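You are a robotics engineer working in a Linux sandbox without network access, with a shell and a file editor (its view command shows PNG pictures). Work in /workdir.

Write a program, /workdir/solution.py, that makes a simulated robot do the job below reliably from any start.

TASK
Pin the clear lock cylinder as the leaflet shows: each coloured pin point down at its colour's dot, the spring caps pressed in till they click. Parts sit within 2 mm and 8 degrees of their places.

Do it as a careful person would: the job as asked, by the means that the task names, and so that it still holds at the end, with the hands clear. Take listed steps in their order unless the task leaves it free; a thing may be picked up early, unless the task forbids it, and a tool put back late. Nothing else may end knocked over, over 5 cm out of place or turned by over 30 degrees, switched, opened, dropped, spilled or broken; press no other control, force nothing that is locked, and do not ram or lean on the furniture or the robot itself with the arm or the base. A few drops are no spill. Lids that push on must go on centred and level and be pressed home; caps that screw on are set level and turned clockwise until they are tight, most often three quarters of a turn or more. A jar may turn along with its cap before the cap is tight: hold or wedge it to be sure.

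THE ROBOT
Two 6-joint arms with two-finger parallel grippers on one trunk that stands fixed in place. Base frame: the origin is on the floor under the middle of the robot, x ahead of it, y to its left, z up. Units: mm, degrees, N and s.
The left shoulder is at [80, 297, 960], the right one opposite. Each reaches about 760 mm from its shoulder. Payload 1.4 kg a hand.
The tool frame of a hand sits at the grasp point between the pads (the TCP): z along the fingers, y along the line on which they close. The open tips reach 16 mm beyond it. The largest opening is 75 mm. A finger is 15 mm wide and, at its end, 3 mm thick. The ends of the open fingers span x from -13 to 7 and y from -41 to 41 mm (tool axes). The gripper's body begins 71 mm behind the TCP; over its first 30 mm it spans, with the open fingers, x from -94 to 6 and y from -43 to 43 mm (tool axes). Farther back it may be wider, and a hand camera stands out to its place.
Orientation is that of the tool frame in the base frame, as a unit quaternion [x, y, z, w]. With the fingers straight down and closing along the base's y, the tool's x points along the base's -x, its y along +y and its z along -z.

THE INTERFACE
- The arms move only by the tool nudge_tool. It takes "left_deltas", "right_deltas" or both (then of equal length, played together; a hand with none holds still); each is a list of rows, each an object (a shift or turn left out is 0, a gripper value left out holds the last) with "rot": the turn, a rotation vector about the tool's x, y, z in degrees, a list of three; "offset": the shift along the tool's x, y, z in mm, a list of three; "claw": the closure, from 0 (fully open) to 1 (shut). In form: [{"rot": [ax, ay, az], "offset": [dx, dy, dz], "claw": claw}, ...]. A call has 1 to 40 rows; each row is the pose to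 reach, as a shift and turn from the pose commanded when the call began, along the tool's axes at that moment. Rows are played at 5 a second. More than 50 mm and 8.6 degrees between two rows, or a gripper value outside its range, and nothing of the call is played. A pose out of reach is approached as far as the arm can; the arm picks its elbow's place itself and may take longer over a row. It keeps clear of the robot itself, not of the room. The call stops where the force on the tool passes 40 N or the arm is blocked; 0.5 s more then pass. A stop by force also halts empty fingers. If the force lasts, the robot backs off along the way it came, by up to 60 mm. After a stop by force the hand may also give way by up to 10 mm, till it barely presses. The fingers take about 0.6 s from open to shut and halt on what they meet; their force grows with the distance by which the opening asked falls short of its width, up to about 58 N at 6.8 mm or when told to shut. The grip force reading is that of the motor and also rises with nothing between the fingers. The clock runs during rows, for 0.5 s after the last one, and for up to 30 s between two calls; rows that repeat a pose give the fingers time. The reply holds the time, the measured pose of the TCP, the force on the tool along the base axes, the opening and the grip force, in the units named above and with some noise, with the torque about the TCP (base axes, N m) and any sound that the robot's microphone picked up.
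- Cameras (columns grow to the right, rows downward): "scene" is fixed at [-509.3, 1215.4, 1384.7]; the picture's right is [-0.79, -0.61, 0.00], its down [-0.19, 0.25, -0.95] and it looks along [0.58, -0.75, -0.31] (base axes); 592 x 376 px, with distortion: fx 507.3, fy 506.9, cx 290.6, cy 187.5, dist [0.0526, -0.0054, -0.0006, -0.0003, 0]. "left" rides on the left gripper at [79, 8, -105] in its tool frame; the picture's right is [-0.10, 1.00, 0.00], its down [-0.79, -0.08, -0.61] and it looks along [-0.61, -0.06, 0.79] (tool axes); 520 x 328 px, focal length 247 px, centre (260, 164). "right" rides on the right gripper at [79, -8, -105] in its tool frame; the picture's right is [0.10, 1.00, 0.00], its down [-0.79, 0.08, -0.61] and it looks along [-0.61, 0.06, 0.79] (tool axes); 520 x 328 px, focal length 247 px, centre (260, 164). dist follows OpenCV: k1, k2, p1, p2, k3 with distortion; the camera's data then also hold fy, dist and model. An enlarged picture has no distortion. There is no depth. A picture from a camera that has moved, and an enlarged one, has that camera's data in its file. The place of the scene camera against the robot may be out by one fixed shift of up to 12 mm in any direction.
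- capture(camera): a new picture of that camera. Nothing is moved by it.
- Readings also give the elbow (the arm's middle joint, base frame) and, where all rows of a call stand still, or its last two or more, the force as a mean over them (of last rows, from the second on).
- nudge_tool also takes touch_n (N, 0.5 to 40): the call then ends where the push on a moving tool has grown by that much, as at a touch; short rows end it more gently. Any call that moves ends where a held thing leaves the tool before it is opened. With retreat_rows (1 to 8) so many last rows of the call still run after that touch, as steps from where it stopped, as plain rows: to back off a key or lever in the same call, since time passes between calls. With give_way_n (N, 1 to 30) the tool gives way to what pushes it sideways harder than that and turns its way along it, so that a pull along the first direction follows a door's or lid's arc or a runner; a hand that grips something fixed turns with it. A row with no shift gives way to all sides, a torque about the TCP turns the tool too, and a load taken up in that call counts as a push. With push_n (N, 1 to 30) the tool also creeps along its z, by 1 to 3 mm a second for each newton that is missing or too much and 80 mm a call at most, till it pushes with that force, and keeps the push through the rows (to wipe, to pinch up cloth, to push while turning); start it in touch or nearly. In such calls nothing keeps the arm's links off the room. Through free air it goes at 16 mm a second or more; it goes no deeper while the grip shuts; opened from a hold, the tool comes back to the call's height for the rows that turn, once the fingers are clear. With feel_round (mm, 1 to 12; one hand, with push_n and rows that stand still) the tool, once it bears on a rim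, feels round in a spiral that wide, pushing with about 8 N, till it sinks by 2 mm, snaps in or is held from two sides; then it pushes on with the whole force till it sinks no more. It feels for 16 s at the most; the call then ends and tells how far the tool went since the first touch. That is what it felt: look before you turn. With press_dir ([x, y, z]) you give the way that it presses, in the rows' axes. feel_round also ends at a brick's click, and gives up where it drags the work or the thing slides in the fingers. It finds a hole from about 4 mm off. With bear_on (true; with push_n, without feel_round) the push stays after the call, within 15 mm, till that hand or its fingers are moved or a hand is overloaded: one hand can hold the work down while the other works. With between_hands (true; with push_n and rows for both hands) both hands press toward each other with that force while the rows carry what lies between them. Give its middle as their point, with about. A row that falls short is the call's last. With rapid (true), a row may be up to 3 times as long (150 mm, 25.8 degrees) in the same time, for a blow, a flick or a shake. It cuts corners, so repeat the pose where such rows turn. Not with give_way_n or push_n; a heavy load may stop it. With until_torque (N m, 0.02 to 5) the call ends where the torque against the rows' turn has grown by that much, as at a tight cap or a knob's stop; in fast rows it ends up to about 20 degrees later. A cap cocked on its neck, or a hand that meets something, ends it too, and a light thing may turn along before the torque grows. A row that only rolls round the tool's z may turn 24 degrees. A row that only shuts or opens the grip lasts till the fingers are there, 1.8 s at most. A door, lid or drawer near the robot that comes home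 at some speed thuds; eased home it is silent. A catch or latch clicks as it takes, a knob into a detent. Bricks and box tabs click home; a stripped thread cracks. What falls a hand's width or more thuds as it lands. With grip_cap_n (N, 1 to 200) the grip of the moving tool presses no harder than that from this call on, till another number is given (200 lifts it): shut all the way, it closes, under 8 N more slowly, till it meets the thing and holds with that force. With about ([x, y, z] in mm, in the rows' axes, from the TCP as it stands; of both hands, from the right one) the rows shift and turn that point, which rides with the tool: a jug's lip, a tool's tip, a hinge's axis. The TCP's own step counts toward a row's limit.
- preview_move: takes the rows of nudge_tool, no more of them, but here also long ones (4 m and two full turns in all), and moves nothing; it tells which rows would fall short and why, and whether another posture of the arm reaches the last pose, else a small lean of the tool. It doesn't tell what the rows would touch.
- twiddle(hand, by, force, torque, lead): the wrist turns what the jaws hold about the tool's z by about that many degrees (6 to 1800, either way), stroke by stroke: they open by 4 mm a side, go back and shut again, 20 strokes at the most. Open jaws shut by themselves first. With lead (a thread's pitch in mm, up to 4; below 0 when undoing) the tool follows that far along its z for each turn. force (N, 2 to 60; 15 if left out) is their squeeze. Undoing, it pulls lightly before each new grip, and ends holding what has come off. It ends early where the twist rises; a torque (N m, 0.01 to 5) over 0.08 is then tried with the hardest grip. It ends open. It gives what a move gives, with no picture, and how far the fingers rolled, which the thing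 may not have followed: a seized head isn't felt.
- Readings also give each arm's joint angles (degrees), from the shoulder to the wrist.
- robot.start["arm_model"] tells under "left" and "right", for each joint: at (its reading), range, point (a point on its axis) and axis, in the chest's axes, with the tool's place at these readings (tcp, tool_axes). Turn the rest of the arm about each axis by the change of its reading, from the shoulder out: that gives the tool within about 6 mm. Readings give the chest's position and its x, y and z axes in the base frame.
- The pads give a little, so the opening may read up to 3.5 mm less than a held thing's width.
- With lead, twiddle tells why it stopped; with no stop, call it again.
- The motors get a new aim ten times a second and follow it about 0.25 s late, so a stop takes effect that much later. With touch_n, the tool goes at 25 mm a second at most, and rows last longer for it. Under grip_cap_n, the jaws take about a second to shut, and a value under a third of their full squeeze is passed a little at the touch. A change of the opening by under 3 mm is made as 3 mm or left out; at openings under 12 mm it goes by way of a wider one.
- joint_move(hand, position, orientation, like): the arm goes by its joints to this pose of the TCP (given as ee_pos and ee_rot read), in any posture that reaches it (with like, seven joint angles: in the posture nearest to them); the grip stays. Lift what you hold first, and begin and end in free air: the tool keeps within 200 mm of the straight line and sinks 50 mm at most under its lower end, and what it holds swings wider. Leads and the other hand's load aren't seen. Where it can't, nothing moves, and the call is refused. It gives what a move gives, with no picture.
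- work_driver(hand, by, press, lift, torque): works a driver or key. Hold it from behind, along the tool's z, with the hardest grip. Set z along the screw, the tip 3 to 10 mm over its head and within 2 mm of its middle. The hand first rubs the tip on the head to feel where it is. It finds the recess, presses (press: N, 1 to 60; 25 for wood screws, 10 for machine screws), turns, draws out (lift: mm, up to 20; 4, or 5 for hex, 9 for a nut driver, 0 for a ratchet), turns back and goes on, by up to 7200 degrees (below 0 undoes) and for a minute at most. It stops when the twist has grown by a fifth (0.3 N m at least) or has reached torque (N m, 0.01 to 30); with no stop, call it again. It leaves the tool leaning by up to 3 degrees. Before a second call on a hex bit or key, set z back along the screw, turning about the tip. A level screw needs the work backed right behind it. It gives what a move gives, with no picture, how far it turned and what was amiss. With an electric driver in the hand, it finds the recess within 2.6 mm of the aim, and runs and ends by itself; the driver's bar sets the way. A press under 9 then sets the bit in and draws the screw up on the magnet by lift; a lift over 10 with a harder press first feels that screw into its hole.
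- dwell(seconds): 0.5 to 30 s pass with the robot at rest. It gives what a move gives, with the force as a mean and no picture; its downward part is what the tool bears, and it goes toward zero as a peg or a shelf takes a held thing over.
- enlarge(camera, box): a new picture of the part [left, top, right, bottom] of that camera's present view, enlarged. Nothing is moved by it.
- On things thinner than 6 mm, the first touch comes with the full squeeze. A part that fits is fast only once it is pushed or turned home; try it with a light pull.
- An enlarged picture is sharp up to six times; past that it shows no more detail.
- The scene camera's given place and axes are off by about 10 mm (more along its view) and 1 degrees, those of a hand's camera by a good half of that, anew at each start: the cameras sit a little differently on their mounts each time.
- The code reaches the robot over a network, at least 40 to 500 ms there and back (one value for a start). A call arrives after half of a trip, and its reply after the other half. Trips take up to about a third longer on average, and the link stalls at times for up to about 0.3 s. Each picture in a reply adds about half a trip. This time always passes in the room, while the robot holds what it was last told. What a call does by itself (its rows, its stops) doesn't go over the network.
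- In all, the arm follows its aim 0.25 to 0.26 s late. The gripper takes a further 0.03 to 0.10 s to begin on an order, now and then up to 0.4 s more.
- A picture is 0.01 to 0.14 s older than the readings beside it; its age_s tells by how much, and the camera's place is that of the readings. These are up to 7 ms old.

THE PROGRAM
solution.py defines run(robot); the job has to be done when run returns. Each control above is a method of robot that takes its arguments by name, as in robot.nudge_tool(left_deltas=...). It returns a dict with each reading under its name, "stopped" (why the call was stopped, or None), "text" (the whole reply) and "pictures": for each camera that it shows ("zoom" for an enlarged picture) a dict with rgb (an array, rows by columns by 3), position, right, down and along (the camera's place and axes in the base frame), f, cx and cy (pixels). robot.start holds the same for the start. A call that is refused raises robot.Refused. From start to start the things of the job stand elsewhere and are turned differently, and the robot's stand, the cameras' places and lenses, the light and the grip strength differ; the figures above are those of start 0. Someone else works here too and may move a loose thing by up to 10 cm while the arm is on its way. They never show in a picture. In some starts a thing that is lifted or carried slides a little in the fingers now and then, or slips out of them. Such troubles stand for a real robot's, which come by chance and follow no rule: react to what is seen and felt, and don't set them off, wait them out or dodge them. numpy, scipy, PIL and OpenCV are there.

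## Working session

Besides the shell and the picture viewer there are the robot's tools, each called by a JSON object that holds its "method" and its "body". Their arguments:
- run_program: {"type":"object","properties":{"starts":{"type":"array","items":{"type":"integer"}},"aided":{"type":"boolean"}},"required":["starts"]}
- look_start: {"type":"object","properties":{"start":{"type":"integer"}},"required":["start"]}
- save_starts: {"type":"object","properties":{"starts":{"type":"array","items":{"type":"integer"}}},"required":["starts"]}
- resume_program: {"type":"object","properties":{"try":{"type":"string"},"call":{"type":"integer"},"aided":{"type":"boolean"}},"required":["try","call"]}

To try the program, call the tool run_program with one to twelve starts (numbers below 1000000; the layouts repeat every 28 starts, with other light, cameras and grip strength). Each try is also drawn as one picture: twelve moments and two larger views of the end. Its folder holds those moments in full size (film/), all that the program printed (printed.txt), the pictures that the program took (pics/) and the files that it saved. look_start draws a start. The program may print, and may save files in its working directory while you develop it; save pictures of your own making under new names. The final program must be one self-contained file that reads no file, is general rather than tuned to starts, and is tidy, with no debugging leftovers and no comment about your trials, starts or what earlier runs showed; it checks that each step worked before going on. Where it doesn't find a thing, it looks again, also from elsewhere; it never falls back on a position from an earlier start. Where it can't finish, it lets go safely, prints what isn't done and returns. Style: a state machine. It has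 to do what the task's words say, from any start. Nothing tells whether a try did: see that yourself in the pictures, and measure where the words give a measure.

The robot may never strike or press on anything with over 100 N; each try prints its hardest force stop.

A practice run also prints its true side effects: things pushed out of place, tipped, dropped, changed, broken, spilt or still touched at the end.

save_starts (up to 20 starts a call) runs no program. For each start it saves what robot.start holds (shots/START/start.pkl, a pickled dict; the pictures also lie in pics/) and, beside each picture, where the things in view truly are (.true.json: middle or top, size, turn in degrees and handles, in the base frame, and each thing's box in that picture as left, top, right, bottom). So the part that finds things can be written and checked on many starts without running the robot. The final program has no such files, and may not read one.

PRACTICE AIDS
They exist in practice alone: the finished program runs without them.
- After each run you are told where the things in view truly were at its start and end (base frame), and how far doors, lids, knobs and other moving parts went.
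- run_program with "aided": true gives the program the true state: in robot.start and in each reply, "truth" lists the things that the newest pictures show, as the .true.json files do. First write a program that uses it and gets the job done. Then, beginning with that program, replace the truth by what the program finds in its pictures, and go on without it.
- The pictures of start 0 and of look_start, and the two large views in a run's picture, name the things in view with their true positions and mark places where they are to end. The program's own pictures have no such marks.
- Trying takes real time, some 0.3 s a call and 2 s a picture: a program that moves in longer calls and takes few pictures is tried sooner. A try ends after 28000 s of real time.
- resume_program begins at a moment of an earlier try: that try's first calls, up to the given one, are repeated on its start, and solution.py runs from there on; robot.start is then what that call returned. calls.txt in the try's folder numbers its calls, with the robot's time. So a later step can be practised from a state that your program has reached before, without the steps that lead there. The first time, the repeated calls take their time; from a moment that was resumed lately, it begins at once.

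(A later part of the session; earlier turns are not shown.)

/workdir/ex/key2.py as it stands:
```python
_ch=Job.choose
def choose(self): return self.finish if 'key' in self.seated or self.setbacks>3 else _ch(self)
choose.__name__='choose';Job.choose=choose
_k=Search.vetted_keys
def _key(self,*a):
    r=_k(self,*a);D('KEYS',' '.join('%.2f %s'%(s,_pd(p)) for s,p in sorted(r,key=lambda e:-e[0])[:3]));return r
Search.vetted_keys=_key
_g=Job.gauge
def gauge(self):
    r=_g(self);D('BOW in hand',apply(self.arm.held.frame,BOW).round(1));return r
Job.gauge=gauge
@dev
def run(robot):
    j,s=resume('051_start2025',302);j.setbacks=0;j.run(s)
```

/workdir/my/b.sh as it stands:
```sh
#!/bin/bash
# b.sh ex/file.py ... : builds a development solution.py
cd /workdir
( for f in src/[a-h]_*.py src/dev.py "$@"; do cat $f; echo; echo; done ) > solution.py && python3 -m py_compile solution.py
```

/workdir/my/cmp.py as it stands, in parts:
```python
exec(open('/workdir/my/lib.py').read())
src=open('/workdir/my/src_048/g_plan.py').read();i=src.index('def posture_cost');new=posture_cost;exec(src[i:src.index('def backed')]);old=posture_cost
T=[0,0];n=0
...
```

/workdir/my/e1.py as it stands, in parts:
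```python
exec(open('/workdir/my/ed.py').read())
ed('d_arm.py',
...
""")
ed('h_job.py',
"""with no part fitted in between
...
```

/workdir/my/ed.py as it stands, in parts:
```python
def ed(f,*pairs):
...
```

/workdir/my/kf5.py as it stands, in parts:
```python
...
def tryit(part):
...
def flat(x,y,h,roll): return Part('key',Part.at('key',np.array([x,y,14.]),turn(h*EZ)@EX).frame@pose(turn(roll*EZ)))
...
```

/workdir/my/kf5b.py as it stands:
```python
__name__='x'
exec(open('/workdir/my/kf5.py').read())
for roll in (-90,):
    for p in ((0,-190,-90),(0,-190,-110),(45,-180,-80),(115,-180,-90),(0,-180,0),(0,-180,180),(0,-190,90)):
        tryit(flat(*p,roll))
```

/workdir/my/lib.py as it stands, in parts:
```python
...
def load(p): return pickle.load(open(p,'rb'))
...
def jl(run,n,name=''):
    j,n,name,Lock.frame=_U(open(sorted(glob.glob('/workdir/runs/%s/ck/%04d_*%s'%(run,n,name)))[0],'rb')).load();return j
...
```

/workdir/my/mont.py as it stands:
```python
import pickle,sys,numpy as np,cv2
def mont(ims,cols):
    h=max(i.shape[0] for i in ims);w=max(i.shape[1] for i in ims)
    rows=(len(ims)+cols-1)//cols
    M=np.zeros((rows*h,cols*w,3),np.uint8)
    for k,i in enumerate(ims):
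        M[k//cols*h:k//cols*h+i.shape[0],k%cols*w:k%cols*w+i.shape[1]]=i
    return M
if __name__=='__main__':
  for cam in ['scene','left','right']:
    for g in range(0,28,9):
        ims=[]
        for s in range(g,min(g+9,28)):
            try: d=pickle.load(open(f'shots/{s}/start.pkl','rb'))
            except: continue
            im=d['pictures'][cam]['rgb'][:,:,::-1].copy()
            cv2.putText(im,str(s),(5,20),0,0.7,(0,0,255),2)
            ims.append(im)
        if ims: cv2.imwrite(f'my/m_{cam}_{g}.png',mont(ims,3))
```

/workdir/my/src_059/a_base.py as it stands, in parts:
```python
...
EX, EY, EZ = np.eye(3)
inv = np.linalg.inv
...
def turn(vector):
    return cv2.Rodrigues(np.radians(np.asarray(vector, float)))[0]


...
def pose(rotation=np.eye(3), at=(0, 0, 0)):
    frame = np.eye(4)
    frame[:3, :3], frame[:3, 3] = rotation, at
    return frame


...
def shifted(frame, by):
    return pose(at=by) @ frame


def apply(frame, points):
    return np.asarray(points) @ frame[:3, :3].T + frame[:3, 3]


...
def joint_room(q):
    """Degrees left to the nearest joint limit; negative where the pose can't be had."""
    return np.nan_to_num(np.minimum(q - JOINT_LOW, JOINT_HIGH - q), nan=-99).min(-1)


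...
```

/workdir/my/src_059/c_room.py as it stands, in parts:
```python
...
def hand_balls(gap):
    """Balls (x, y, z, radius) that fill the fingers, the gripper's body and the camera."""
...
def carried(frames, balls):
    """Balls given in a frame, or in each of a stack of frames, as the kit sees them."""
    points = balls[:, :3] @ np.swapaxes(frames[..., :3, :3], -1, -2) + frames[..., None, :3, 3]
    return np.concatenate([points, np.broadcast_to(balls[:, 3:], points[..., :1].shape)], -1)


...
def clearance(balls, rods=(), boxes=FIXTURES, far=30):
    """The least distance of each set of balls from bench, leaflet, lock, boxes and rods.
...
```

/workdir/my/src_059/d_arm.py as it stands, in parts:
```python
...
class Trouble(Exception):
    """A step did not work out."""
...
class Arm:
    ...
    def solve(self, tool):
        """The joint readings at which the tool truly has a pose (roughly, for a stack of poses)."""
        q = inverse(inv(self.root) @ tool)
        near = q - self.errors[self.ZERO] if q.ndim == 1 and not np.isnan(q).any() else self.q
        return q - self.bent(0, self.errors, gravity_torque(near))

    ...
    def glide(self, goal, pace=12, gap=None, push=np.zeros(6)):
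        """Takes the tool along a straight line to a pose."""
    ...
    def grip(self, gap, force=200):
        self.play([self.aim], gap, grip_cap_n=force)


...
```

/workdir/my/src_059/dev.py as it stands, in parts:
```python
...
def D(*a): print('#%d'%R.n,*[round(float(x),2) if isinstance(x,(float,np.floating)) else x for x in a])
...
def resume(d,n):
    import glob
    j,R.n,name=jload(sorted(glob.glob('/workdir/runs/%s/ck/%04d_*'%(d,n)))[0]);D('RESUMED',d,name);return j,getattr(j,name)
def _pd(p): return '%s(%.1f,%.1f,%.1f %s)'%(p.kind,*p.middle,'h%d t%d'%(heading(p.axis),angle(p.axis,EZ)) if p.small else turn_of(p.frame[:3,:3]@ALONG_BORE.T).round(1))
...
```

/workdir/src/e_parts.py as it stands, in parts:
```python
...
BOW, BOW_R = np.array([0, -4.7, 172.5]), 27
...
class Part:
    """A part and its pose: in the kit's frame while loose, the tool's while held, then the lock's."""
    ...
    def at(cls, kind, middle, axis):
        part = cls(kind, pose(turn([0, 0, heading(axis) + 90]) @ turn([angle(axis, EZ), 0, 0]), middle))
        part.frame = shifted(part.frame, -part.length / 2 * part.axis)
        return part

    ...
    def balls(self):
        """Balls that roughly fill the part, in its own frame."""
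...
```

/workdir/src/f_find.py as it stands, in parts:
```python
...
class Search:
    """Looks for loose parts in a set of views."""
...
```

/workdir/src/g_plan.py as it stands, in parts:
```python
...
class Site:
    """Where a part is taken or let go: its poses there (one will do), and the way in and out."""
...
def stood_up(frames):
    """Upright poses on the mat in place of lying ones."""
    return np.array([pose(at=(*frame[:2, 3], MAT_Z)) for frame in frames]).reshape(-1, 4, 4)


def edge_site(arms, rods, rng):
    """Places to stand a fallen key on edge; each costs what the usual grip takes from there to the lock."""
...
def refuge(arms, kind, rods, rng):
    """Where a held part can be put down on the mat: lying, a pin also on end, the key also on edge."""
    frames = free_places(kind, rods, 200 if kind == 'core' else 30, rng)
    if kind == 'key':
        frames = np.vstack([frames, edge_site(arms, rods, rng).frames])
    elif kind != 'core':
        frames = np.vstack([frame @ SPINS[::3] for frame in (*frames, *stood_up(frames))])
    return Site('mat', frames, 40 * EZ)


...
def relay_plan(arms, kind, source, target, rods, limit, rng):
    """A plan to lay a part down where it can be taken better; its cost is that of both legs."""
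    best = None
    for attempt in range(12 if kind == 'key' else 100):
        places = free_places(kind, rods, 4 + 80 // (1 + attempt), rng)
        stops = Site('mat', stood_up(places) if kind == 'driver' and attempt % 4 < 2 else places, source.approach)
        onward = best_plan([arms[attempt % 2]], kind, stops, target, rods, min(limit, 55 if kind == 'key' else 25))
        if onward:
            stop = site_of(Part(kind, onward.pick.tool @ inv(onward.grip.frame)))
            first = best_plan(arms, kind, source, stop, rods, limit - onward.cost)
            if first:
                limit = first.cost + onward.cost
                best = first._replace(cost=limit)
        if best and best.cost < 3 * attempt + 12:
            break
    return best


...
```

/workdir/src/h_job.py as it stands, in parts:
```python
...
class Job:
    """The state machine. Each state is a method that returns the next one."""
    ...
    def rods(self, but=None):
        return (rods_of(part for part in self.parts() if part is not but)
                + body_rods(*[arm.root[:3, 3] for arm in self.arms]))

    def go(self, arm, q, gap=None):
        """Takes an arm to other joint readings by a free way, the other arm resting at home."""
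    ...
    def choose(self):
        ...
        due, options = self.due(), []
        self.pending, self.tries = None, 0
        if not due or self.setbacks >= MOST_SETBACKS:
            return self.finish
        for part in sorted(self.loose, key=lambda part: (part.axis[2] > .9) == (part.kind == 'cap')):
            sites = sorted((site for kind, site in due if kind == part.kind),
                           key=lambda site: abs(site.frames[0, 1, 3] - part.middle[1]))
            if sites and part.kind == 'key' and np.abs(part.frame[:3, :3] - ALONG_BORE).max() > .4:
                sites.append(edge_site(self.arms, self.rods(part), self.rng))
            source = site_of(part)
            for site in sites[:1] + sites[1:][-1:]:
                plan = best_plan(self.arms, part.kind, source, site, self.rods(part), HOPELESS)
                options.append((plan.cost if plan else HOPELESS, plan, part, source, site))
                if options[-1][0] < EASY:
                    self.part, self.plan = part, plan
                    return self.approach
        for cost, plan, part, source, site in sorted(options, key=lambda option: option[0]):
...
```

```bash
cd /workdir; cat > /tmp/e.py <<'EOF'
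exec(open('/workdir/my/ed.py').read())
ed('g_plan.py',"""        stops = Site('mat', stood_up(places) if""","""        if kind == 'key':
            places = places[places[:, 2, 0] * source.frames[0, 2, 0] >= 0]
        stops = Site('mat', stood_up(places) if""")
ed('h_job.py',"sites.append(edge_site(self.arms, self.rods(part), self.rng))","sites[int(part.frame[2, 1] > .9):] = [edge_site(self.arms, self.rods(part), self.rng)]")
EOF
python3 /tmp/e.py; cat >> my/kf5b.py <<'EOF'
tryit(flat(115,-180,-90,90));tryit(flat(0,-180,0,90));tryit(flat(-60,-100,-60,90));tryit(flat(-60,-100,-60,-90))
EOF
export OMP_NUM_THREADS=1 OPENBLAS_NUM_THREADS=1; time timeout 560 python3 my/kf5b.py
```

```text
[   0. -190.   14.] h-90 up0.0 n-1.0
     45 (0,2) right slant -28 tilt 90 c10 [ 47.  -0. -19.] 13s -> [   4. -238.   14.] h154 up0.0 n-1.0[32. -0. 97.]
     27 (5,13) right slant -152 tilt 140 c10 [-44.  22. -20.] 13s -> [ -59. -179.   36.] h-162 up1.0 n0.0[ 22. -45. -48.]
     9 (3,4) right slant 30 tilt 15 c2 [ -8. -17.  94.] 1s -> bore
[   0. -190.   14.] h-110 up0.0 n-1.0
     46 (1,1) right slant -90 tilt 90 c13 [ 39.  -0. -57.] 15s -> [  38. -146.   14.] h151 up-0.0 n-1.0[49. -0. 50.]
     29 (3,16) right slant -152 tilt 135 c10 [-30.   7.  -7.] 14s -> [ -61. -197.   36.] h-11 up1.0 n-0.0[59. 45. 92.]
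     12 (5,4) right slant 30 tilt 45 c3 [ 67.  48. -77.] 1s -> bore
[  45. -180.   14.] h-80 up0.0 n-1.0
     45 (0,4) right slant -28 tilt 95 c10 [ 51.   2. -29.] 14s -> [  13. -244.   14.] h148 up0.0 n-1.0[ 36.  -5. 105.]
     28 (4,13) right slant -152 tilt 140 c10 [-45.  17. -15.] 13s -> [ -50. -175.   36.] h-165 up1.0 n0.0[ 26. -44. -45.]
     9 (3,4) right slant 30 tilt 15 c2 [ -6. -18.  97.] 1s -> bore
[ 115. -180.   14.] h-90 up0.0 n-1.0
     66 (2,2) right slant 28 tilt 110 c10 [ 40. -12.  33.] 15s -> [ -58. -191.   14.] h10 up-0.0 n-1.0[ 30.  17. -57.]
     47 (1,1) right slant 152 tilt 95 c10 [44. -5. 64.] 13s -> [   6. -203.   14.] h121 up-0.0 n-1.0[ 41.   3. -34.]
     27 (5,13) right slant -152 tilt 140 c10 [-39. -19.  17.] 13s -> [ -62. -183.   36.] h-164 up1.0 n0.0[ 25. -44. -45.]
     9 (3,4) right slant 30 tilt 15 c2 [ -7. -18.  96.] 1s -> bore
[   0. -180.   14.] h0 up0.0 n-1.0
     41 (2,1) right slant 152 tilt 95 c10 [59. -5. 72.] 13s -> [  31. -236.   14.] h140 up-0.0 n-1.0[ 39.   4. -58.]
     35 (4,21) right slant -152 tilt 140 c10 [-45.   7.  -6.] 13s -> [  -6. -237.   36.] h-30 up1.0 n0.0[ 49.  44. 109.]
     11 (3,4) right slant 30 tilt 40 c3 [ 62.  46. -61.] 1s -> bore
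[   0. -180.   14.] h180 up0.0 n-1.0
     47 (5,31) right slant -152 tilt 135 c10 [-16.  35. -45.] 15s -> [ -25. -219.   37.] h-21 up1.0 n0.0[ 53.  47. 101.]
     11 (4,4) right slant 30 tilt 45 c3 [ 63.  49. -68.] 1s -> bore
[   0. -190.   14.] h90 up0.0 n-1.0
     39 (4,25) right slant 152 tilt 140 c10 [-38.   4.  -3.] 14s -> [ -16. -223.   36.] h-24 up1.0 n0.0[-34.  31. 104.]
     11 (4,4) right slant 30 tilt 40 c3 [ 65.  45. -65.] 1s -> bore
[ 115. -180.   14.] h-90 up0.0 n1.0
     38 (2,2) right slant -28 tilt -70 c10 [ 43. -12.  33.] 11s -> [   1. -183.   14.] h-98 up0.0 n1.0[ 21. -14.  43.]
     24 (4,10) right slant 28 tilt -40 c10 [-43.  12. -11.] 13s -> [   2. -124.   36.] h-134 up1.0 n-0.0[63. 41. 28.]
     7 (1,4) right slant 30 tilt 20 c2 [-10.  -6.  64.] 1s -> bore
[   0. -180.   14.] h0 up0.0 n1.0
     37 (1,1) right slant -28 tilt -80 c10 [ 53.   7. -46.] 11s -> [   8. -195.   14.] h-106 up0.0 n1.0[33. -8. 47.]
     24 (4,10) right slant 28 tilt -40 c10 [-45.   5.  -5.] 11s -> [  13. -111.   36.] h-136 up1.0 n-0.0[61. 42. 32.]
     7 (1,4) right slant 30 tilt 20 c2 [-9. -8. 68.] 1s -> bore
[ -60. -100.   14.] h-59 up0.0 n1.0
     29 (9,10) right slant 28 tilt -40 c10 [-25.  35. -36.] 12s -> [  -3. -130.   36.] h-136 up1.0 n-0.0[59. 41. 30.]
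     7 (1,4) right slant 30 tilt 20 c2 [-11.  -8.  66.] 1s -> bore
[ -60. -100.   14.] h-59 up0.0 n-1.0
     42 (0,3) right slant -28 tilt 90 c10 [ 45.  -0. -34.] 13s -> [  38. -237.   14.] h149 up-0.0 n-1.0[ 37.  -0. 101.]
     28 (4,14) right slant -152 tilt 140 c10 [-41.  18. -16.] 13s -> [ -51. -176.   36.] h-167 up1.0 n0.0[ 29. -44. -43.]
     9 (3,4) right slant 30 tilt 15 c2 [ -5. -19. 100.] 1s -> bore
real	4m34.804s
user	3m55.886s
sys	0m26.115s
```

```bash
cd /workdir; grep -n "edge_site" src/*.py; my/b.sh ex/key2.py && echo built; cat my/s.sh
```

```text
src/g_plan.py:155:def edge_site(arms, rods, rng):
src/g_plan.py:170:        frames = np.vstack([frames, edge_site(arms, rods, rng).frames])
src/h_job.py:225:                sites[int(part.frame[2, 1] > .9):] = [edge_site(self.arms, self.rods(part), self.rng)]
built
#!/bin/bash
for d in /workdir/runs/$1_start*; do echo "== $(basename $d) $(tail -1 $d/out.txt)"; awk '/^#[0-9]+/{n=$1} /Setback|Not done|pinned|STOP|REFUSED|Error|heard: [^s]/{print n, substr($0,1,150)}' $d/out.txt; done
```

{"method": "resume_program", "body": {"try": "051_start2025", "call": 302}}

```text
start 2025: the program ran to its end; ended at 756 s after 75 calls; force stops 0; side effects: none; picture: runs/060_start2025/film.png
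truly, at the start (base frame, mm): cylinder core middle [395.0, -204.0, 780.0], turned -90.0 degrees; giant key middle [582.0, -181.0, 780.0], turned -90.0 degrees; green key pin middle [411.0, 199.0, 763.0], turned 64.0 degrees; driver pin middle [533.0, 346.0, 750.0], turned 56.0 degrees; purple key pin middle [476.0, 163.0, 768.0], turned 41.0 degrees; driver pin middle [498.0, 250.0, 761.0], turned -150.0 degrees; orange key pin middle [472.0, 352.0, 754.0], turned -44.0 degrees; driver pin middle [506.0, 193.0, 761.0], turned 167.0 degrees; red key pin middle [380.0, 387.0, 750.0], turned 137.0 degrees; driver pin middle [563.0, 318.0, 761.0], turned 37.0 degrees; yellow key pin middle [341.0, 260.0, 762.0], turned -176.0 degrees; driver pin middle [583.0, 240.0, 761.0], turned -90.0 degrees; blue key pin middle [468.0, 222.0, 766.0], turned 74.0 degrees; driver pin middle [623.0, 204.0, 761.0], turned 177.0 degrees; spring cap middle [330.0, 122.0, 754.0], turned -178.0 degrees; spring cap middle [343.0, 93.0, 757.0], turned 139.0 degrees
truly, at the end (base frame, mm): cylinder core middle [495.0, 31.0, 798.0], turned -90.0 degrees; giant key middle [495.0, -1.0, 793.0], turned -90.0 degrees; driver pin middle [533.0, 346.0, 750.0], turned 56.0 degrees; driver pin middle [498.0, 250.0, 761.0], turned -150.0 degrees; orange key pin middle [472.0, 352.0, 754.0], turned -44.0 degrees; red key pin middle [380.0, 387.0, 750.0], turned 137.0 degrees; driver pin middle [563.0, 318.0, 761.0], turned 37.0 degrees; driver pin middle [583.0, 240.0, 761.0], turned -90.0 degrees; driver pin middle [623.0, 204.0, 761.0], turned 177.0 degrees
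```

```bash
cd /workdir; cut -c1-220 runs/060_start2025/out.txt | head -120
```

```text
#302 RESUMED 051_start2025 survey
#302 == survey t=0
#303     grip pad [  75.7 -245.2   95. ] F [0.5, -0.2, 0.2] gap 0.0
#308   loc right OK 0.7 [-1.3  0.3 -0.8] lock [ 0.3 -0.2  0.1]
#313   loc right OK 0.71 [0.2 0.1 0.7] lock [ 0.3 -0.3  0.1]
#318   loc right OK 0.63 [-0.4 -0.3  0. ] lock [ 0.4 -0.4  0.1]
#318 leaflet (array([182.,  24.]), np.float64(-4.0))
#318 KEYS 0.49 key(109.8,-175.3,13.5 [ 11.7 -90.3  12. ])
#318 KEYS 0.08 key(132.4,-86.2,34.8 [-5.6 -4.1 -1.7]) 0.07 key(127.9,-54.1,30.8 [-3.   5.9 -1.1]) 0.06 key(34.6,-292.1,36.3 [ -7.9  -2.8 -93.8])
#318 SELECT {'key': 1} 0.37 key49
#318 LOOSE {} cap(-121.9,-50.2,30.7 h141 t0) cap(-122.0,-92.1,30.9 h-33 t0) cap(-122.0,34.0,30.8 h-64 t0) cap(-121.9,-8.0,30.9 h-124 t0) blue(-32.1,222.1,26.8 h-59 t0) green(-89.0,199.0,23.6 h-112 t0) yellow(-159.2,260.1
#318 == rescue t=601
#318 == choose t=601
#318 PLAN key(109.8,-175.3,13.4 [ 11.7 -90.3  12. ]) right mat None cost 36.46 10 16.13 w 63.68 69.68 z [-0.64 -0.68 -0.35] [ -1.  51.  92. -10.  32. -32.]
#318 == approach t=601
#322   loc right OK 0.6 [0.3 0.2 0.6] lock [ 0.3 -0.4  0.1]
#322   fit 0.73 (0.73 1) key(109.8,-174.8,13.7 [ 11.8 -89.7  11.9]) d [-0.   0.5  0.3] [ 0.1 -0.2 -0.6]
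#322 == grasp t=634
#323     glide pad [ 125.  -239.2   50.5] miss [ 4.9 -0.9  4.   0.  -0.7 -0.1] F [-2.3, 0.9, 0.9] gap 69.2
#324     trim pad [ 128.1 -240.9   52.8] miss [ 1.8  0.8  1.7  0.4 -0.3  0.3] F [-2.3, 0.1, 0.6] gap 69.2
#325     glide pad [ 130.5 -240.6   17.9] miss [-0.5  0.3  0.6  0.3  0.1  0.1] F [-2.2, 0.6, 1.5] gap 69.2
#325     trim pad [ 130.5 -240.6   17.9] miss [-0.5  0.3  0.6  0.3  0.1  0.1] F [-2.2, 0.6, 1.5] gap 69.2
#326     glide pad [ 132.1 -240.6   17.6] miss [-2.1  0.3 -2.   0.2  0.6  0.2] F [0.1, -0.7, 2.2] gap 69.2
#327     grip pad [ 131.7 -240.2   17.7] F [0.7, -0.5, 2.2] gap 61.5
#328     glide tip [ 79.2 -77.7  57. ] [ 12.3 -88.7  11.7] F [0.4, 0.9, -2.8] gap 61.5
#328 == carry t=648
#330   loc right OK 0.86 [-0.7 -0.2  0.5] lock [ 0.6 -0.   0.1]
#332   fit 0.83 (0.83 1) key(-14.1,62.5,36.0 [-12.7 138.1  32.6]) d [ 1.4 -1.1  0.5] [ 0.6  0.1 -0.8]
#332 BOW in hand [ 4.7 -4.5 14.3]
#332 == lay_down t=655
#333     glide tip [ 92.4 -39.6  32.2] [ -4.2   2.  -44.8] F [-4.3, 0.3, -0.8] gap 61.5
#334     trim tip [ 93.5 -39.4  31. ] [ -4.2   1.8 -44.9] F [0.2, -0.1, -1.2] gap 61.5
#335     glide tip [ 91.2 -39.5  28.6] [ -4.2   2.2 -44.9] F [1.6, 0.4, 0.9] gap 61.5
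#336     grip pad [ -21.  -161.1   40.9] F [-0.7, 1.1, 1.0] gap 73.5
#337     glide pad [ -36.5 -170.9   78.6] miss [ 1.1 -3.1  1.5 -0.2 -0.1 -0.2] F [3.6, -0.1, -1.2] gap 73.5
#337 == choose t=668
#337 PLAN key(22.4,-111.9,36.5 [ -4.6   1.9 -44.9]) right bore None cost 7.12 2.25 1.11 w 63.65 73.65 z [ 0.34 -0.81 -0.47] [ 17.  27. 126.  -8.  -7.  65.]
#337 == approach t=668
#341   loc right OK 0.7 [ 0.1  0.1 -0.6] lock [ 0.6 -0.   0.1]
#341   fit 0.81 (0.81 1) key(20.5,-109.7,36.4 [ -4.9   1.4 -45.1]) d [-1.9  2.2 -0.1] [-0.1 -0.2  0.6]
#341 == grasp t=673
#342     glide pad [ -38.4 -167.    69.2] miss [ 1.  -0.4 -0.7  0.  -0.   0. ] F [0.7, -0.6, 1.1] gap 73.5
#342     trim pad [ -38.4 -167.    69.2] miss [ 1.  -0.4 -0.7  0.  -0.   0. ] F [0.7, -0.6, 1.1] gap 73.5
#343     glide pad [ -30.6 -156.5   34.5] miss [ 4.  -0.2  1.3  0.1 -0.7 -0. ] F [-1.3, -0.4, 1.1] gap 73.5
#346     trim pad [ -26.6 -156.5   35.4] miss [ 0.  -0.1  0.4 -0.   0.7  0.3] F [-0.7, -0.3, 0.4] gap 73.5
#347     grip pad [ -25.1 -154.4   36.8] F [0.5, 0.2, 1.4] gap 61.6
#348     glide tip [ 89.6 -37.4  71.4] [ -4.8   1.9 -44.9] F [-0.5, 0.1, -2.4] gap 61.6
#348 == carry t=689
#350   loc right OK 0.83 [ 0.   0.3 -0. ] lock [0.4 0.1 0.1]
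#352   fit 0.87 (0.87 1) key(9.2,60.0,40.8 [  -7.3 -154.2  -43.1]) d [-0.5 -0.4  2.9] [-0.7 -0.4 -0. ]
#352 BOW in hand [-2.2 -4.7  9.2]
#352 == slide_in t=694
#353     glide tip [ -2.6 -55.7  59. ] [ 0.2 -0.2 -0.2] F [2.0, 0.7, -0.4] gap 61.6
#357     trim tip [ -4.8 -45.9  59.1] [ 0.2 -0.4  0.5] F [0.7, -0.1, -0.5] gap 61.6
#358     glide tip [ -4.9 -38.7  59.5] [ 0.4 -0.1  0.2] F [3.2, -0.1, -0.8] gap 61.6
#359     lean tip [ -5.6 -34.9  59.2] [ 0.5 -0.1  0.1] F [-0.9, -0.2, -1.7] gap 61.6
#360     glide tip [ -5.6 -21.3  63.2] [0.9 0.1 0.2] F [-0.4, -0.5, -2.3] gap 61.6
#361     glide tip [-5.8 -0.2 64. ] [ 1.  -0.2  0.5] F [-1.2, -0.3, 0.3] gap 61.6
#362     glide tip [-5.9 21.6 60.2] [0.4 0.  0.2] F [-2.2, -1.4, -0.4] gap 61.6
#363     glide tip [-6.5 45.3 59.7] [0.3 0.  0.2] F [-1.6, -2.1, -0.9] gap 61.6
#364     glide tip [-6.9 69.2 59.9] [ 0.4 -0.1  0.3] F [-2.2, -0.9, -1.5] gap 61.6
#365     glide tip [-6.9 86.8 60. ] [0.5 0.  0.3] F [-1.1, -1.1, -0.8] gap 61.6
#366     glide tip [-7.1 87.1 60.2] [0.6 0.  0.3] F [-0.9, -0.4, -0.7] gap 61.6
#367     grip pad [ -6.9 -79.6  53.7] F [-1.8, -1.1, -0.1] gap 73.6
#368     glide pad [ -26.3 -103.8   96.2] miss [ 0.  -3.1  1.1  0.2 -0.1 -0.2] F [2.2, 1.7, 0.0] gap 73.6
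#368 == push_home t=730
#369     grip pad [ -29.1 -105.5   94.8] F [0.8, 0.4, -0.8] gap 0.0
#371     glide pad [  -6.7 -105.    47.8] miss [ 1.3 -2.   2.3 -0.3 -0.  -0.3] F [-3.3, -2.1, 0.8] gap 0.0
#372     lean pad [  -6.1 -103.2   48.4] F [-3.4, -3.1, 0.9] gap 0.0
#373     glide pad [  -9.1 -115.1   47.5] miss [ 3.  -3.   0.9  0.4 -0.3 -0.1] F [2.8, 2.1, -0.2] gap 0.0
#373 == check_seat t=743
#376   loc right OK 0.84 [0.2 0.4 1.1] lock [ 0.2 -0.   0. ]
#376   fit 0.48 (0.48 21) core(-4.8,31.4,58.3 [0.1 0.3 0.1]) d [-0.   0.2 -0.5] [ 0.1  0.  -0.3]
#376   fit 0.67 (0.67 1) key(-5.3,-0.7,57.7 [ 0.1 -0.1 -0.1]) d [-0.5  0.7 -1.1] [ 0.1 -0.1  0.1]
#376 == finish t=748
Not done: chamber 1 lacks its key pin; chamber 2 lacks its key pin; chamber 3 lacks its key pin; chamber 4 lacks its key pin; chamber 5 lacks its key pin; chamber 6 lacks its key pin
calls 377 real 237 cpu 31
```

View /workdir/runs/060_start2025/film.png

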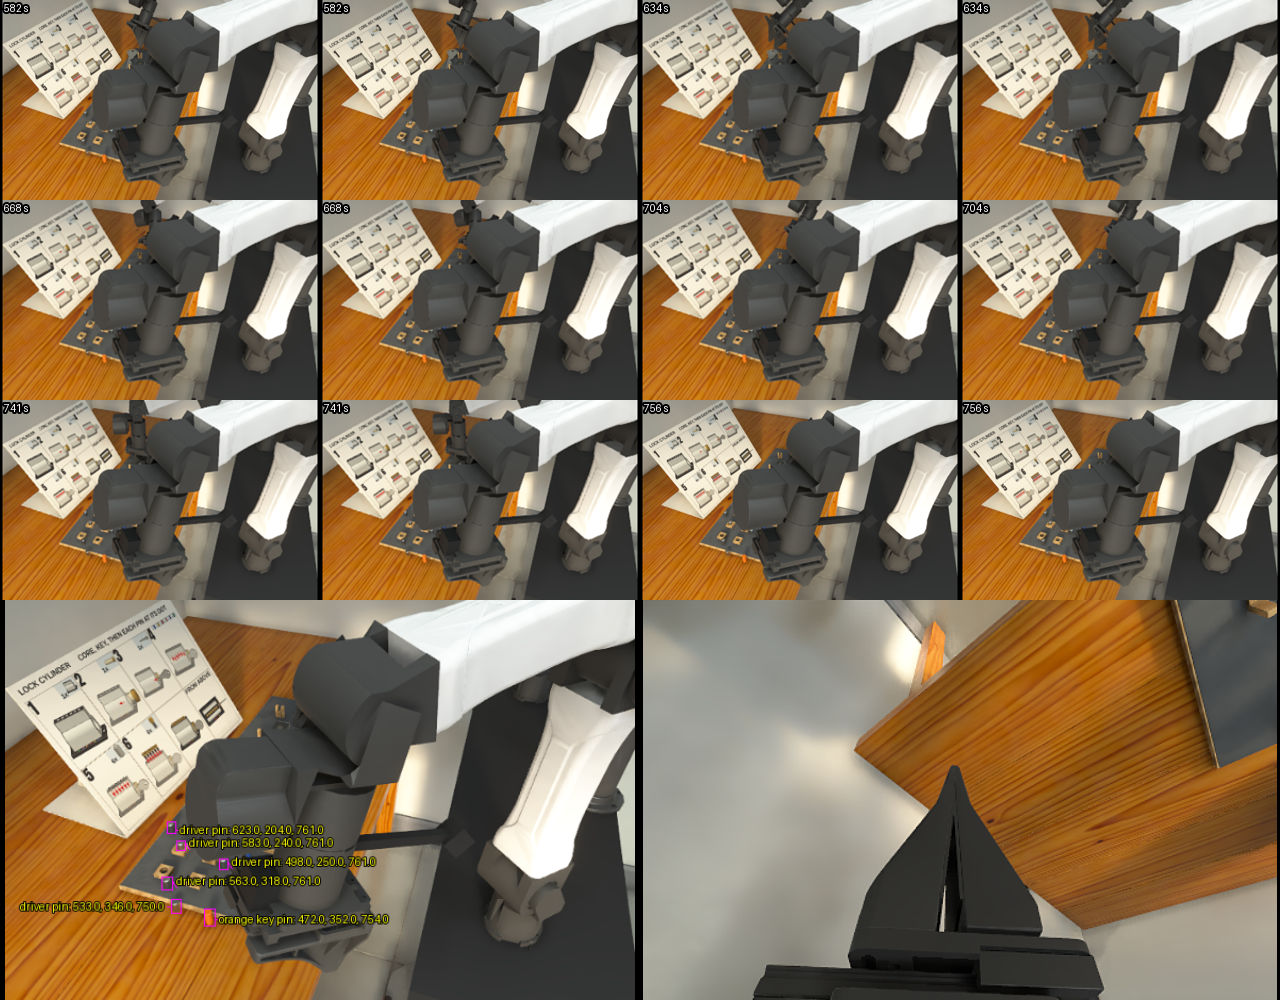

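```bash
cd /workdir; cp -r src my/src_060; ls ex; tail -n 30 ex/key*.py; cat src/dev.py
```

```text
body.py
cal.py
cases
dangle.py
e1.py
e2.py
e3.py
e4.py
e5.py
e6.py
e7.py
e8.py
full.py
h.py
key.py
key2.py
r.py
s1.py
watchcap.py
x.py
==> ex/key.py <==
# practice: leave the key displaced in its stand, several times over
CASES=[(28,9),(-22,4),(3,16),(0,22),(6,28),(0,35)]
_carry=Job.carry
def carry(self):
    arm=self.arm
    if arm.held.kind=='key' and CASES:
        dy,dz=CASES.pop(0);D('INJECT',dy,dz)
        self.gauge()
        def tool(h): return pose(ALONG_BORE,np.array(STOWED['key'])+(0,dy,h))@inv(arm.held.frame)
        arm.glide(tool(25),5);arm.trim(tool(20),arm.held.middle,(.4,2,2),.4,6);arm.glide(tool(dz),2)
        arm.lost,arm.held=arm.load(),None;arm.grip(75);self.setbacks=0;arm.shunned=arm.shunned[-1:]
        raise Trouble('the key was let go')
    return _carry(self)
carry.__name__='carry';Job.carry=carry
_ch=Job.choose
def choose(self): return self.finish if 'key' in self.seated or self.setbacks>1 else _ch(self)
choose.__name__='choose';Job.choose=choose
_k=Search.key
def _key(self):
    r=_k(self);D('KEYS',' '.join('%.2f %s'%(s,_pd(p)) for s,p in sorted(r,key=lambda e:-e[0])[:4]),'stowed %.2f'%self.stowed()[0][0]);return r
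Search.key=_key
@dev
def run(robot):
    j,s=resume('049_start2025',181);j.run(s)

==> ex/key2.py <==
_ch=Job.choose
def choose(self): return self.finish if 'key' in self.seated or self.setbacks>3 else _ch(self)
choose.__name__='choose';Job.choose=choose
_k=Search.vetted_keys
def _key(self,*a):
    r=_k(self,*a);D('KEYS',' '.join('%.2f %s'%(s,_pd(p)) for s,p in sorted(r,key=lambda e:-e[0])[:3]));return r
Search.vetted_keys=_key
_g=Job.gauge
def gauge(self):
    r=_g(self);D('BOW in hand',apply(self.arm.held.frame,BOW).round(1));return r
Job.gauge=gauge
@dev
def run(robot):
    j,s=resume('051_start2025',302);j.setbacks=0;j.run(s)
# ---- development harness (not part of the final program)
import sys as _sys, pickle as _pk, time as _tm, os as _os, traceback as _tb
np.set_printoptions(precision=2,suppress=True,linewidth=220)
cv2.setNumThreads(1)
class Rec:
    def __init__(s,robot):
        s._r=robot;s.start=robot.start;s.Refused=robot.Refused;s.n=0;s.truth=robot.start.get('truth');s._f=open('log.pk','wb');s.t=0;s.views=[];s.TR={};s._v=open('views.pk','wb')
        _pk.dump(('start',{},robot.start),s._f)
    def __getattr__(s,name):
        if name.startswith('_'): raise AttributeError(name)
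        def f(**k):
            s.n+=1
            try: r=getattr(s._r,name)(**k)
            except s.Refused as e: print('#%d REFUSED'%s.n,name,e);raise
            s.truth=r.get('truth',s.truth);s.t=r.get('time',s.t)
            for t in r.get('truth') or []: s.TR[t['name'],tuple(t['centre'])]=dict(t,n=s.n)
            _pk.dump((name,k,{**r,'pictures':{}}),s._f)
            if name!='preview_move' and (r['stopped'] or 'short by' in r['text']): print('#%d STOP'%s.n,r['stopped'],[l for l in r['text'].split('\n') if 'short' in l])
            for l in r['text'].split('\n'):
                if 'sound' in l or 'heard' in l: print('#%d'%s.n,l)
            return r
        return f
def dev(main):
    def run(robot):
        out=_sys.stdout;_sys.stdout=open('out.txt','w',buffering=1);t=_tm.time();global R;R=Rec(robot)
        try: main(R)
        except Exception: _tb.print_exc(file=_sys.stdout);print('CRASH',_tb.format_exc()[-80:],file=out)
        while R.views: _flush()
        print('calls',R.n,'real %.0f cpu %.0f'%(_tm.time()-t,_tm.process_time()));R._f.close();_sys.stdout=out
    return run
def D(*a): print('#%d'%R.n,*[round(float(x),2) if isinstance(x,(float,np.floating)) else x for x in a])
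def save(name,obj): _pk.dump(obj,open(name+'.pkl','wb'))
def vd(v): return dict(v.__dict__)
def _st(a): return {k:(vd(v) if k=='wide' else (v.kind,v.frame) if k=='held' and v else v) for k,v in a.__dict__.items() if k not in('robot','other')}
def ckpt(name,arms,extra=None): save('ck_'+name,([_st(a) for a in arms],extra,R.n));D('CKPT',name)
def restore(path):
    st,extra,R.n=_pk.load(open(path,'rb'));arms=[]
    for d in st:
        a=Arm.__new__(Arm);a.__dict__.update(d);a.robot=R;w=View.__new__(View);w.__dict__.update(d['wide']);a.wide=w;a.__dict__.pop('droop',None);a.held=None if d['held'] is None else Part(*d['held']);a.note(a.reply);arms.append(a)
    arms[0].other,arms[1].other=arms[::-1]
    return arms,extra
def draw(name,views,parts):
    ims=[]
    for v in views:
        im=v.rgb[:,:,::-1].copy()
        for p in parts:
            P=apply(p.frame,p.edges(apply(inv(p.frame),v.eye))[:,0]);px=v.project(P)
            for q in px[v.shows(px)]: cv2.circle(im,tuple(np.rint(q*16).astype(int).tolist()),10,(0,255,0),-1,cv2.LINE_AA,4)
        ims.append(im[::-1,::-1])
    cv2.imwrite('d_%03d_%s.jpg'%(R.n,name),np.hstack(ims))
_vo=Arm.view_of
def _view_of(self,picture):
    v=_vo(self,picture);R.views.append((R.n,self.name,self.gap,v))
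    while len(R.views)>8: _flush()
    return v
def _flush():
    n,name,gap,v=R.views.pop(0);d=vd(v);d.update(n=n,arm=name,gap=gap,rgb=cv2.imencode('.png',v.rgb,[cv2.IMWRITE_PNG_COMPRESSION,1])[1],free=cv2.imencode('.png',v.free)[1]);_pk.dump(d,R._v);R._v.flush()
Arm.view_of=_view_of
_fc=fit_camera;_M=[0]
def fit_camera(*a,**k):
    r=_fc(*a,**k);_M[0]=r[2];return r
_loc=Arm.locate
def _locate(self,*a,**k):
    b=self.tool();ok=_loc(self,*a,**k);D('  loc',self.name,'OK' if ok else 'FAIL',_M[0],-self.miss(b,(0,0,10))[:3].round(1),'lock',np.r_[(Lock.to_kit(LOCK_MIDDLE)-LOCK_MIDDLE)[:2],turn_of(Lock.frame)[2]].round(1));return ok
Arm.locate=_locate
# ---- job logging and checkpoints
import io as _io
class _P(_pk.Pickler):
    def persistent_id(s,o):
        if isinstance(o,Rec): return 'R'
        if isinstance(o,type) and globals().get(o.__name__) is o and o.__name__ in('Arm','View','Part','Site','Grip','Stand','Plan','Job'): return o.__name__
class _U(_pk.Unpickler):
    def persistent_load(s,i): return globals().get(i)
def jload(path):
    j,n,name,Lock.frame=_U(open(path,'rb')).load()
    return j,n,name
def resume(d,n):
    import glob
    j,R.n,name=jload(sorted(glob.glob('/workdir/runs/%s/ck/%04d_*'%(d,n)))[0]);D('RESUMED',d,name);return j,getattr(j,name)
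def _pd(p): return '%s(%.1f,%.1f,%.1f %s)'%(p.kind,*p.middle,'h%d t%d'%(heading(p.axis),angle(p.axis,EZ)) if p.small else turn_of(p.frame[:3,:3]@ALONG_BORE.T).round(1))
def _state(name):
    f=getattr(Job,name)
    def g(self):
        _os.makedirs('ck',exist_ok=True);R.k=R.__dict__.get('k',0)+1
        with open('ck/%04d_%03d_%s'%(R.n,R.k,name),'wb') as o: _P(o).dump((self,R.n,name,Lock.frame))
        D('==',name,'t=%.0f'%R.t);r=f(self)
        if name in('choose','rescue') and r==self.approach:
            p=self.plan;D('PLAN',_pd(self.part),p.arm.name,p.site.name,p.site.hole,'cost',p.cost,p.grip.cost,p.pick.cost,'w',p.grip.width,p.pick.gap,'z',p.grip.frame[:3,2].round(2),p.arm.solve(p.pick.tool).round())
        if name=='survey': D('LOOSE',dict(self.missing()),' '.join(map(_pd,self.loose)))
        if name=='read_dots': D(self.dots)
        return r
    g.__name__=name;setattr(Job,name,g)
for _n in 'swing wake survey read_dots rescue choose approach grasp carry lay_down slide_in push_home check_seat drop_in press inspect recover finish straighten tamp shove'.split():
    if hasattr(Job,_n): _state(_n)
_bf=best_fit
def best_fit(part,fit,guesses,good):
    S=[]
    def f(*a):
        r=fit(*a);S.append(r[1]);return r
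    p,sh=_bf(part,f,guesses,good);D('  fit',sh,'(%.2f %d)'%(S[0],len(S)),_pd(p),'d',(p.middle-part.middle).round(1),turn_of(inv(part.frame)@p.frame).round(1));return p,sh
_sil=seen_in_lock
def seen_in_lock(part,views):
    f=Part.fit;S=[]
    def g(*a,**k):
        r=f(*a,**k);S.append(r);return r
    Part.fit=g;r=_sil(part,views);Part.fit=f;D('  inlock',r,S[0][1],_pd(S[0][0]));return r
_cf=confirm
def confirm(part,views,rods):
    p=_cf(part,views,rods);draw('pre_'+part.kind+('' if p else '_FAIL'),views,[p or part])
    if p and p.small: D('  discord',discord(views,p.kind,p.middle[None],p.axis))
    return p
_fh=fit_in_hand
def fit_in_hand(held,tool,views,*a):
    p=_fh(held,tool,views,*a);draw('hand_'+held.kind+('' if p else '_FAIL'),views,[Part(held.kind,tool@(p or held).frame)]);return p
def _mv(name):
    f=getattr(Arm,name)
    def g(self,*a,**k):
        r=f(self,*a,**k)
        if self.knows_fingers:
            if self.held: p=self.load();w=('tip',p.tip.round(1),(np.degrees(p.axis[:2]) if p.small else turn_of(p.frame[:3,:3]@ALONG_BORE.T)).round(1))
            else: w=('pad',apply(self.tool(),(0,0,12)).round(1))
            if name in('trim','glide') and not self.held: w+=('miss',self.miss(a[0],(0,0,12)).round(1))
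            D('   ',name,*w,'F',self.reply[self.name+'_ft_force'],'gap',self.gap)
        return r
    setattr(Arm,name,g)
for _n in('glide','trim','lean','grip'): _mv(_n)
_dc=dot_colours
def dot_colours(v):
    r=_dc(v);D('dots',r);return r
_fl=find_leaflet
def find_leaflet(v):
    r=_fl(v);D('leaflet',None if r is None else (r[:2,3],turn_of(r)[2].round()));return r
_sel=select
def select(c,wanted,known,least):
    r=_sel(c,wanted,known,least);D('SELECT',dict(wanted),least,' '.join('%s%d'%(p.kind[:3],100*s) for s,p in sorted(c,key=lambda e:-e[0]) if p in r));return r
```

```bash
cd /workdir; cat > ex/key3.py <<'EOF'
# practice: let the key fall over on the mat
CASES=[((5,-195,52),-95,-40)]
_carry=Job.carry
def carry(self):
    arm=self.arm
    if arm.held.kind=='key' and CASES:
        mid,h,roll=CASES.pop(0);D('INJECT',mid,h,roll)
        self.gauge()
        f=Part.at('key',np.array(mid,float),turn(h*EZ)@EX).frame@pose(turn(roll*EZ))
        tool=f@inv(arm.held.frame)
        self.go(arm,arm.solve(shifted(tool,30*EZ)));arm.glide(tool,3)
        arm.lost,arm.held=arm.load(),None;arm.grip(75);self.setbacks=0
        raise Trouble('the key was let go')
    return _carry(self)
carry.__name__='carry';Job.carry=carry
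_ch=Job.choose
def choose(self): return self.finish if 'key' in self.seated or self.setbacks>5 else _ch(self)
choose.__name__='choose';Job.choose=choose
_k=Search.vetted_keys
def _key(self,*a):
    r=_k(self,*a);D('KEYS',' '.join('%.2f %s'%(s,_pd(p)) for s,p in sorted(r,key=lambda e:-e[0])[:3]));return r
Search.vetted_keys=_key
_g=Job.gauge
def gauge(self):
    r=_g(self);D('BOW in hand',apply(self.arm.held.frame,BOW).round(1));return r
Job.gauge=gauge
@dev
def run(robot):
    j,s=resume('049_start2025',181);j.run(s)
EOF
cat > /tmp/t.py <<'EOF'
exec(open('/workdir/my/lib.py').read())
j=jl('049_start2025',181,'carry');arm=j.arm
print(arm.name,arm.held.kind,j.plan.grip)
for mid,h,roll in (((5,-195,52),-95,-40),((5,-195,52),-95,-30),((5,-195,52),-70,-40),((5,-195,52),-110,-40)):
    f=Part.at('key',np.array(mid,float),turn(h*EZ)@EX).frame@pose(turn(roll*EZ));tool=f@inv(arm.held.frame);q=arm.solve(tool)
    print(f[2,:3].round(2),q.round(),joint_room(q),joint_room(arm.solve(shifted(tool,30*EZ))),clearance(carried(tool,np.vstack([hand_balls(75),carried(arm.held.frame,arm.held.balls())])),j.rods()))
EOF
OMP_NUM_THREADS=1 python3 /tmp/t.py
```

```text
right key Grip(frame=array([[ -0.91,   0.  ,   0.42,  -4.71],
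       [ -0.37,   0.5 ,  -0.78,   3.09],
       [ -0.21,  -0.87,  -0.45, 171.43],
       [  0.  ,   0.  ,   0.  ,   1.  ]]), width=np.float64(63.64582562299426), cost=2.0, deeper=0)
[-0.64  0.77  0.  ] [-7. 64. 56. 68. 27. 12.] 17.422444969616635 12.699128605944765 15.783165868186671
[-0.5   0.87  0.  ] [-7. 53. 74. 50. 27. 12.] 34.980802951475866 30.098649862001054 13.145070911386608
[-0.64  0.77  0.  ] [-2. nan nan nan 21. -9.] -99.0 -99.0 15.783165868186671
[-0.64  0.77  0.  ] [-8. 51. 81. 49. 29. 27.] 36.38062003141118 31.559607469347355 15.783165868186671
```

```bash
cd /workdir; sed -i 's/CASES=\[((5,-195,52),-95,-40)\]/CASES=[((5,-195,45),-95,-35)]/' ex/key3.py; my/b.sh ex/key3.py && echo built
```

```text
built
```

{"method": "resume_program", "body": {"try": "049_start2025", "call": 181}}

```text
start 2025: the program ran to its end; ended at 683 s after 143 calls; force stops 1, the hardest at 40 N; side effects: none; picture: runs/061_start2025/film.png
truly, at the start (base frame, mm): cylinder core middle [395.0, -204.0, 780.0], turned -90.0 degrees; giant key middle [582.0, -181.0, 780.0], turned -90.0 degrees; green key pin middle [411.0, 199.0, 763.0], turned 64.0 degrees; driver pin middle [533.0, 346.0, 750.0], turned 56.0 degrees; purple key pin middle [476.0, 163.0, 768.0], turned 41.0 degrees; driver pin middle [498.0, 250.0, 761.0], turned -150.0 degrees; orange key pin middle [472.0, 352.0, 754.0], turned -44.0 degrees; driver pin middle [506.0, 193.0, 761.0], turned 167.0 degrees; red key pin middle [380.0, 387.0, 750.0], turned 137.0 degrees; driver pin middle [563.0, 318.0, 761.0], turned 37.0 degrees; yellow key pin middle [341.0, 260.0, 762.0], turned -176.0 degrees; driver pin middle [583.0, 240.0, 761.0], turned -90.0 degrees; blue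 key pin middle [468.0, 222.0, 766.0], turned 74.0 degrees; driver pin middle [623.0, 204.0, 761.0], turned 177.0 degrees; spring cap middle [330.0, 122.0, 754.0], turned -178.0 degrees; spring cap middle [343.0, 93.0, 757.0], turned 139.0 degrees
truly, at the end (base frame, mm): cylinder core middle [495.0, 31.0, 798.0], turned -90.0 degrees; giant key middle [482.0, -231.0, 772.0], turned -26.0 degrees; green key pin middle [411.0, 199.0, 763.0], turned 64.0 degrees; driver pin middle [533.0, 346.0, 750.0], turned 56.0 degrees; driver pin middle [498.0, 250.0, 761.0], turned -150.0 degrees; orange key pin middle [472.0, 352.0, 754.0], turned -44.0 degrees; red key pin middle [380.0, 387.0, 750.0], turned 137.0 degrees; driver pin middle [563.0, 318.0, 761.0], turned 37.0 degrees; yellow key pin middle [341.0, 260.0, 762.0], turned -176.0 degrees; driver pin middle [583.0, 240.0, 761.0], turned -90.0 degrees; driver pin middle [623.0, 204.0, 761.0], turned 177.0 degrees; spring cap middle [378.0, 76.0, 771.0], turned 159.0 degrees; spring cap middle [378.0, 34.0, 771.0], turned -90.0 degrees; spring cap middle [378.0, -8.0, 771.0], turned -90.0 degrees; spring cap middle [378.0, -50.0, 771.0], turned -90.0 degrees; spring cap middle [378.0, -92.0, 771.0], turned -90.0 degrees
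```

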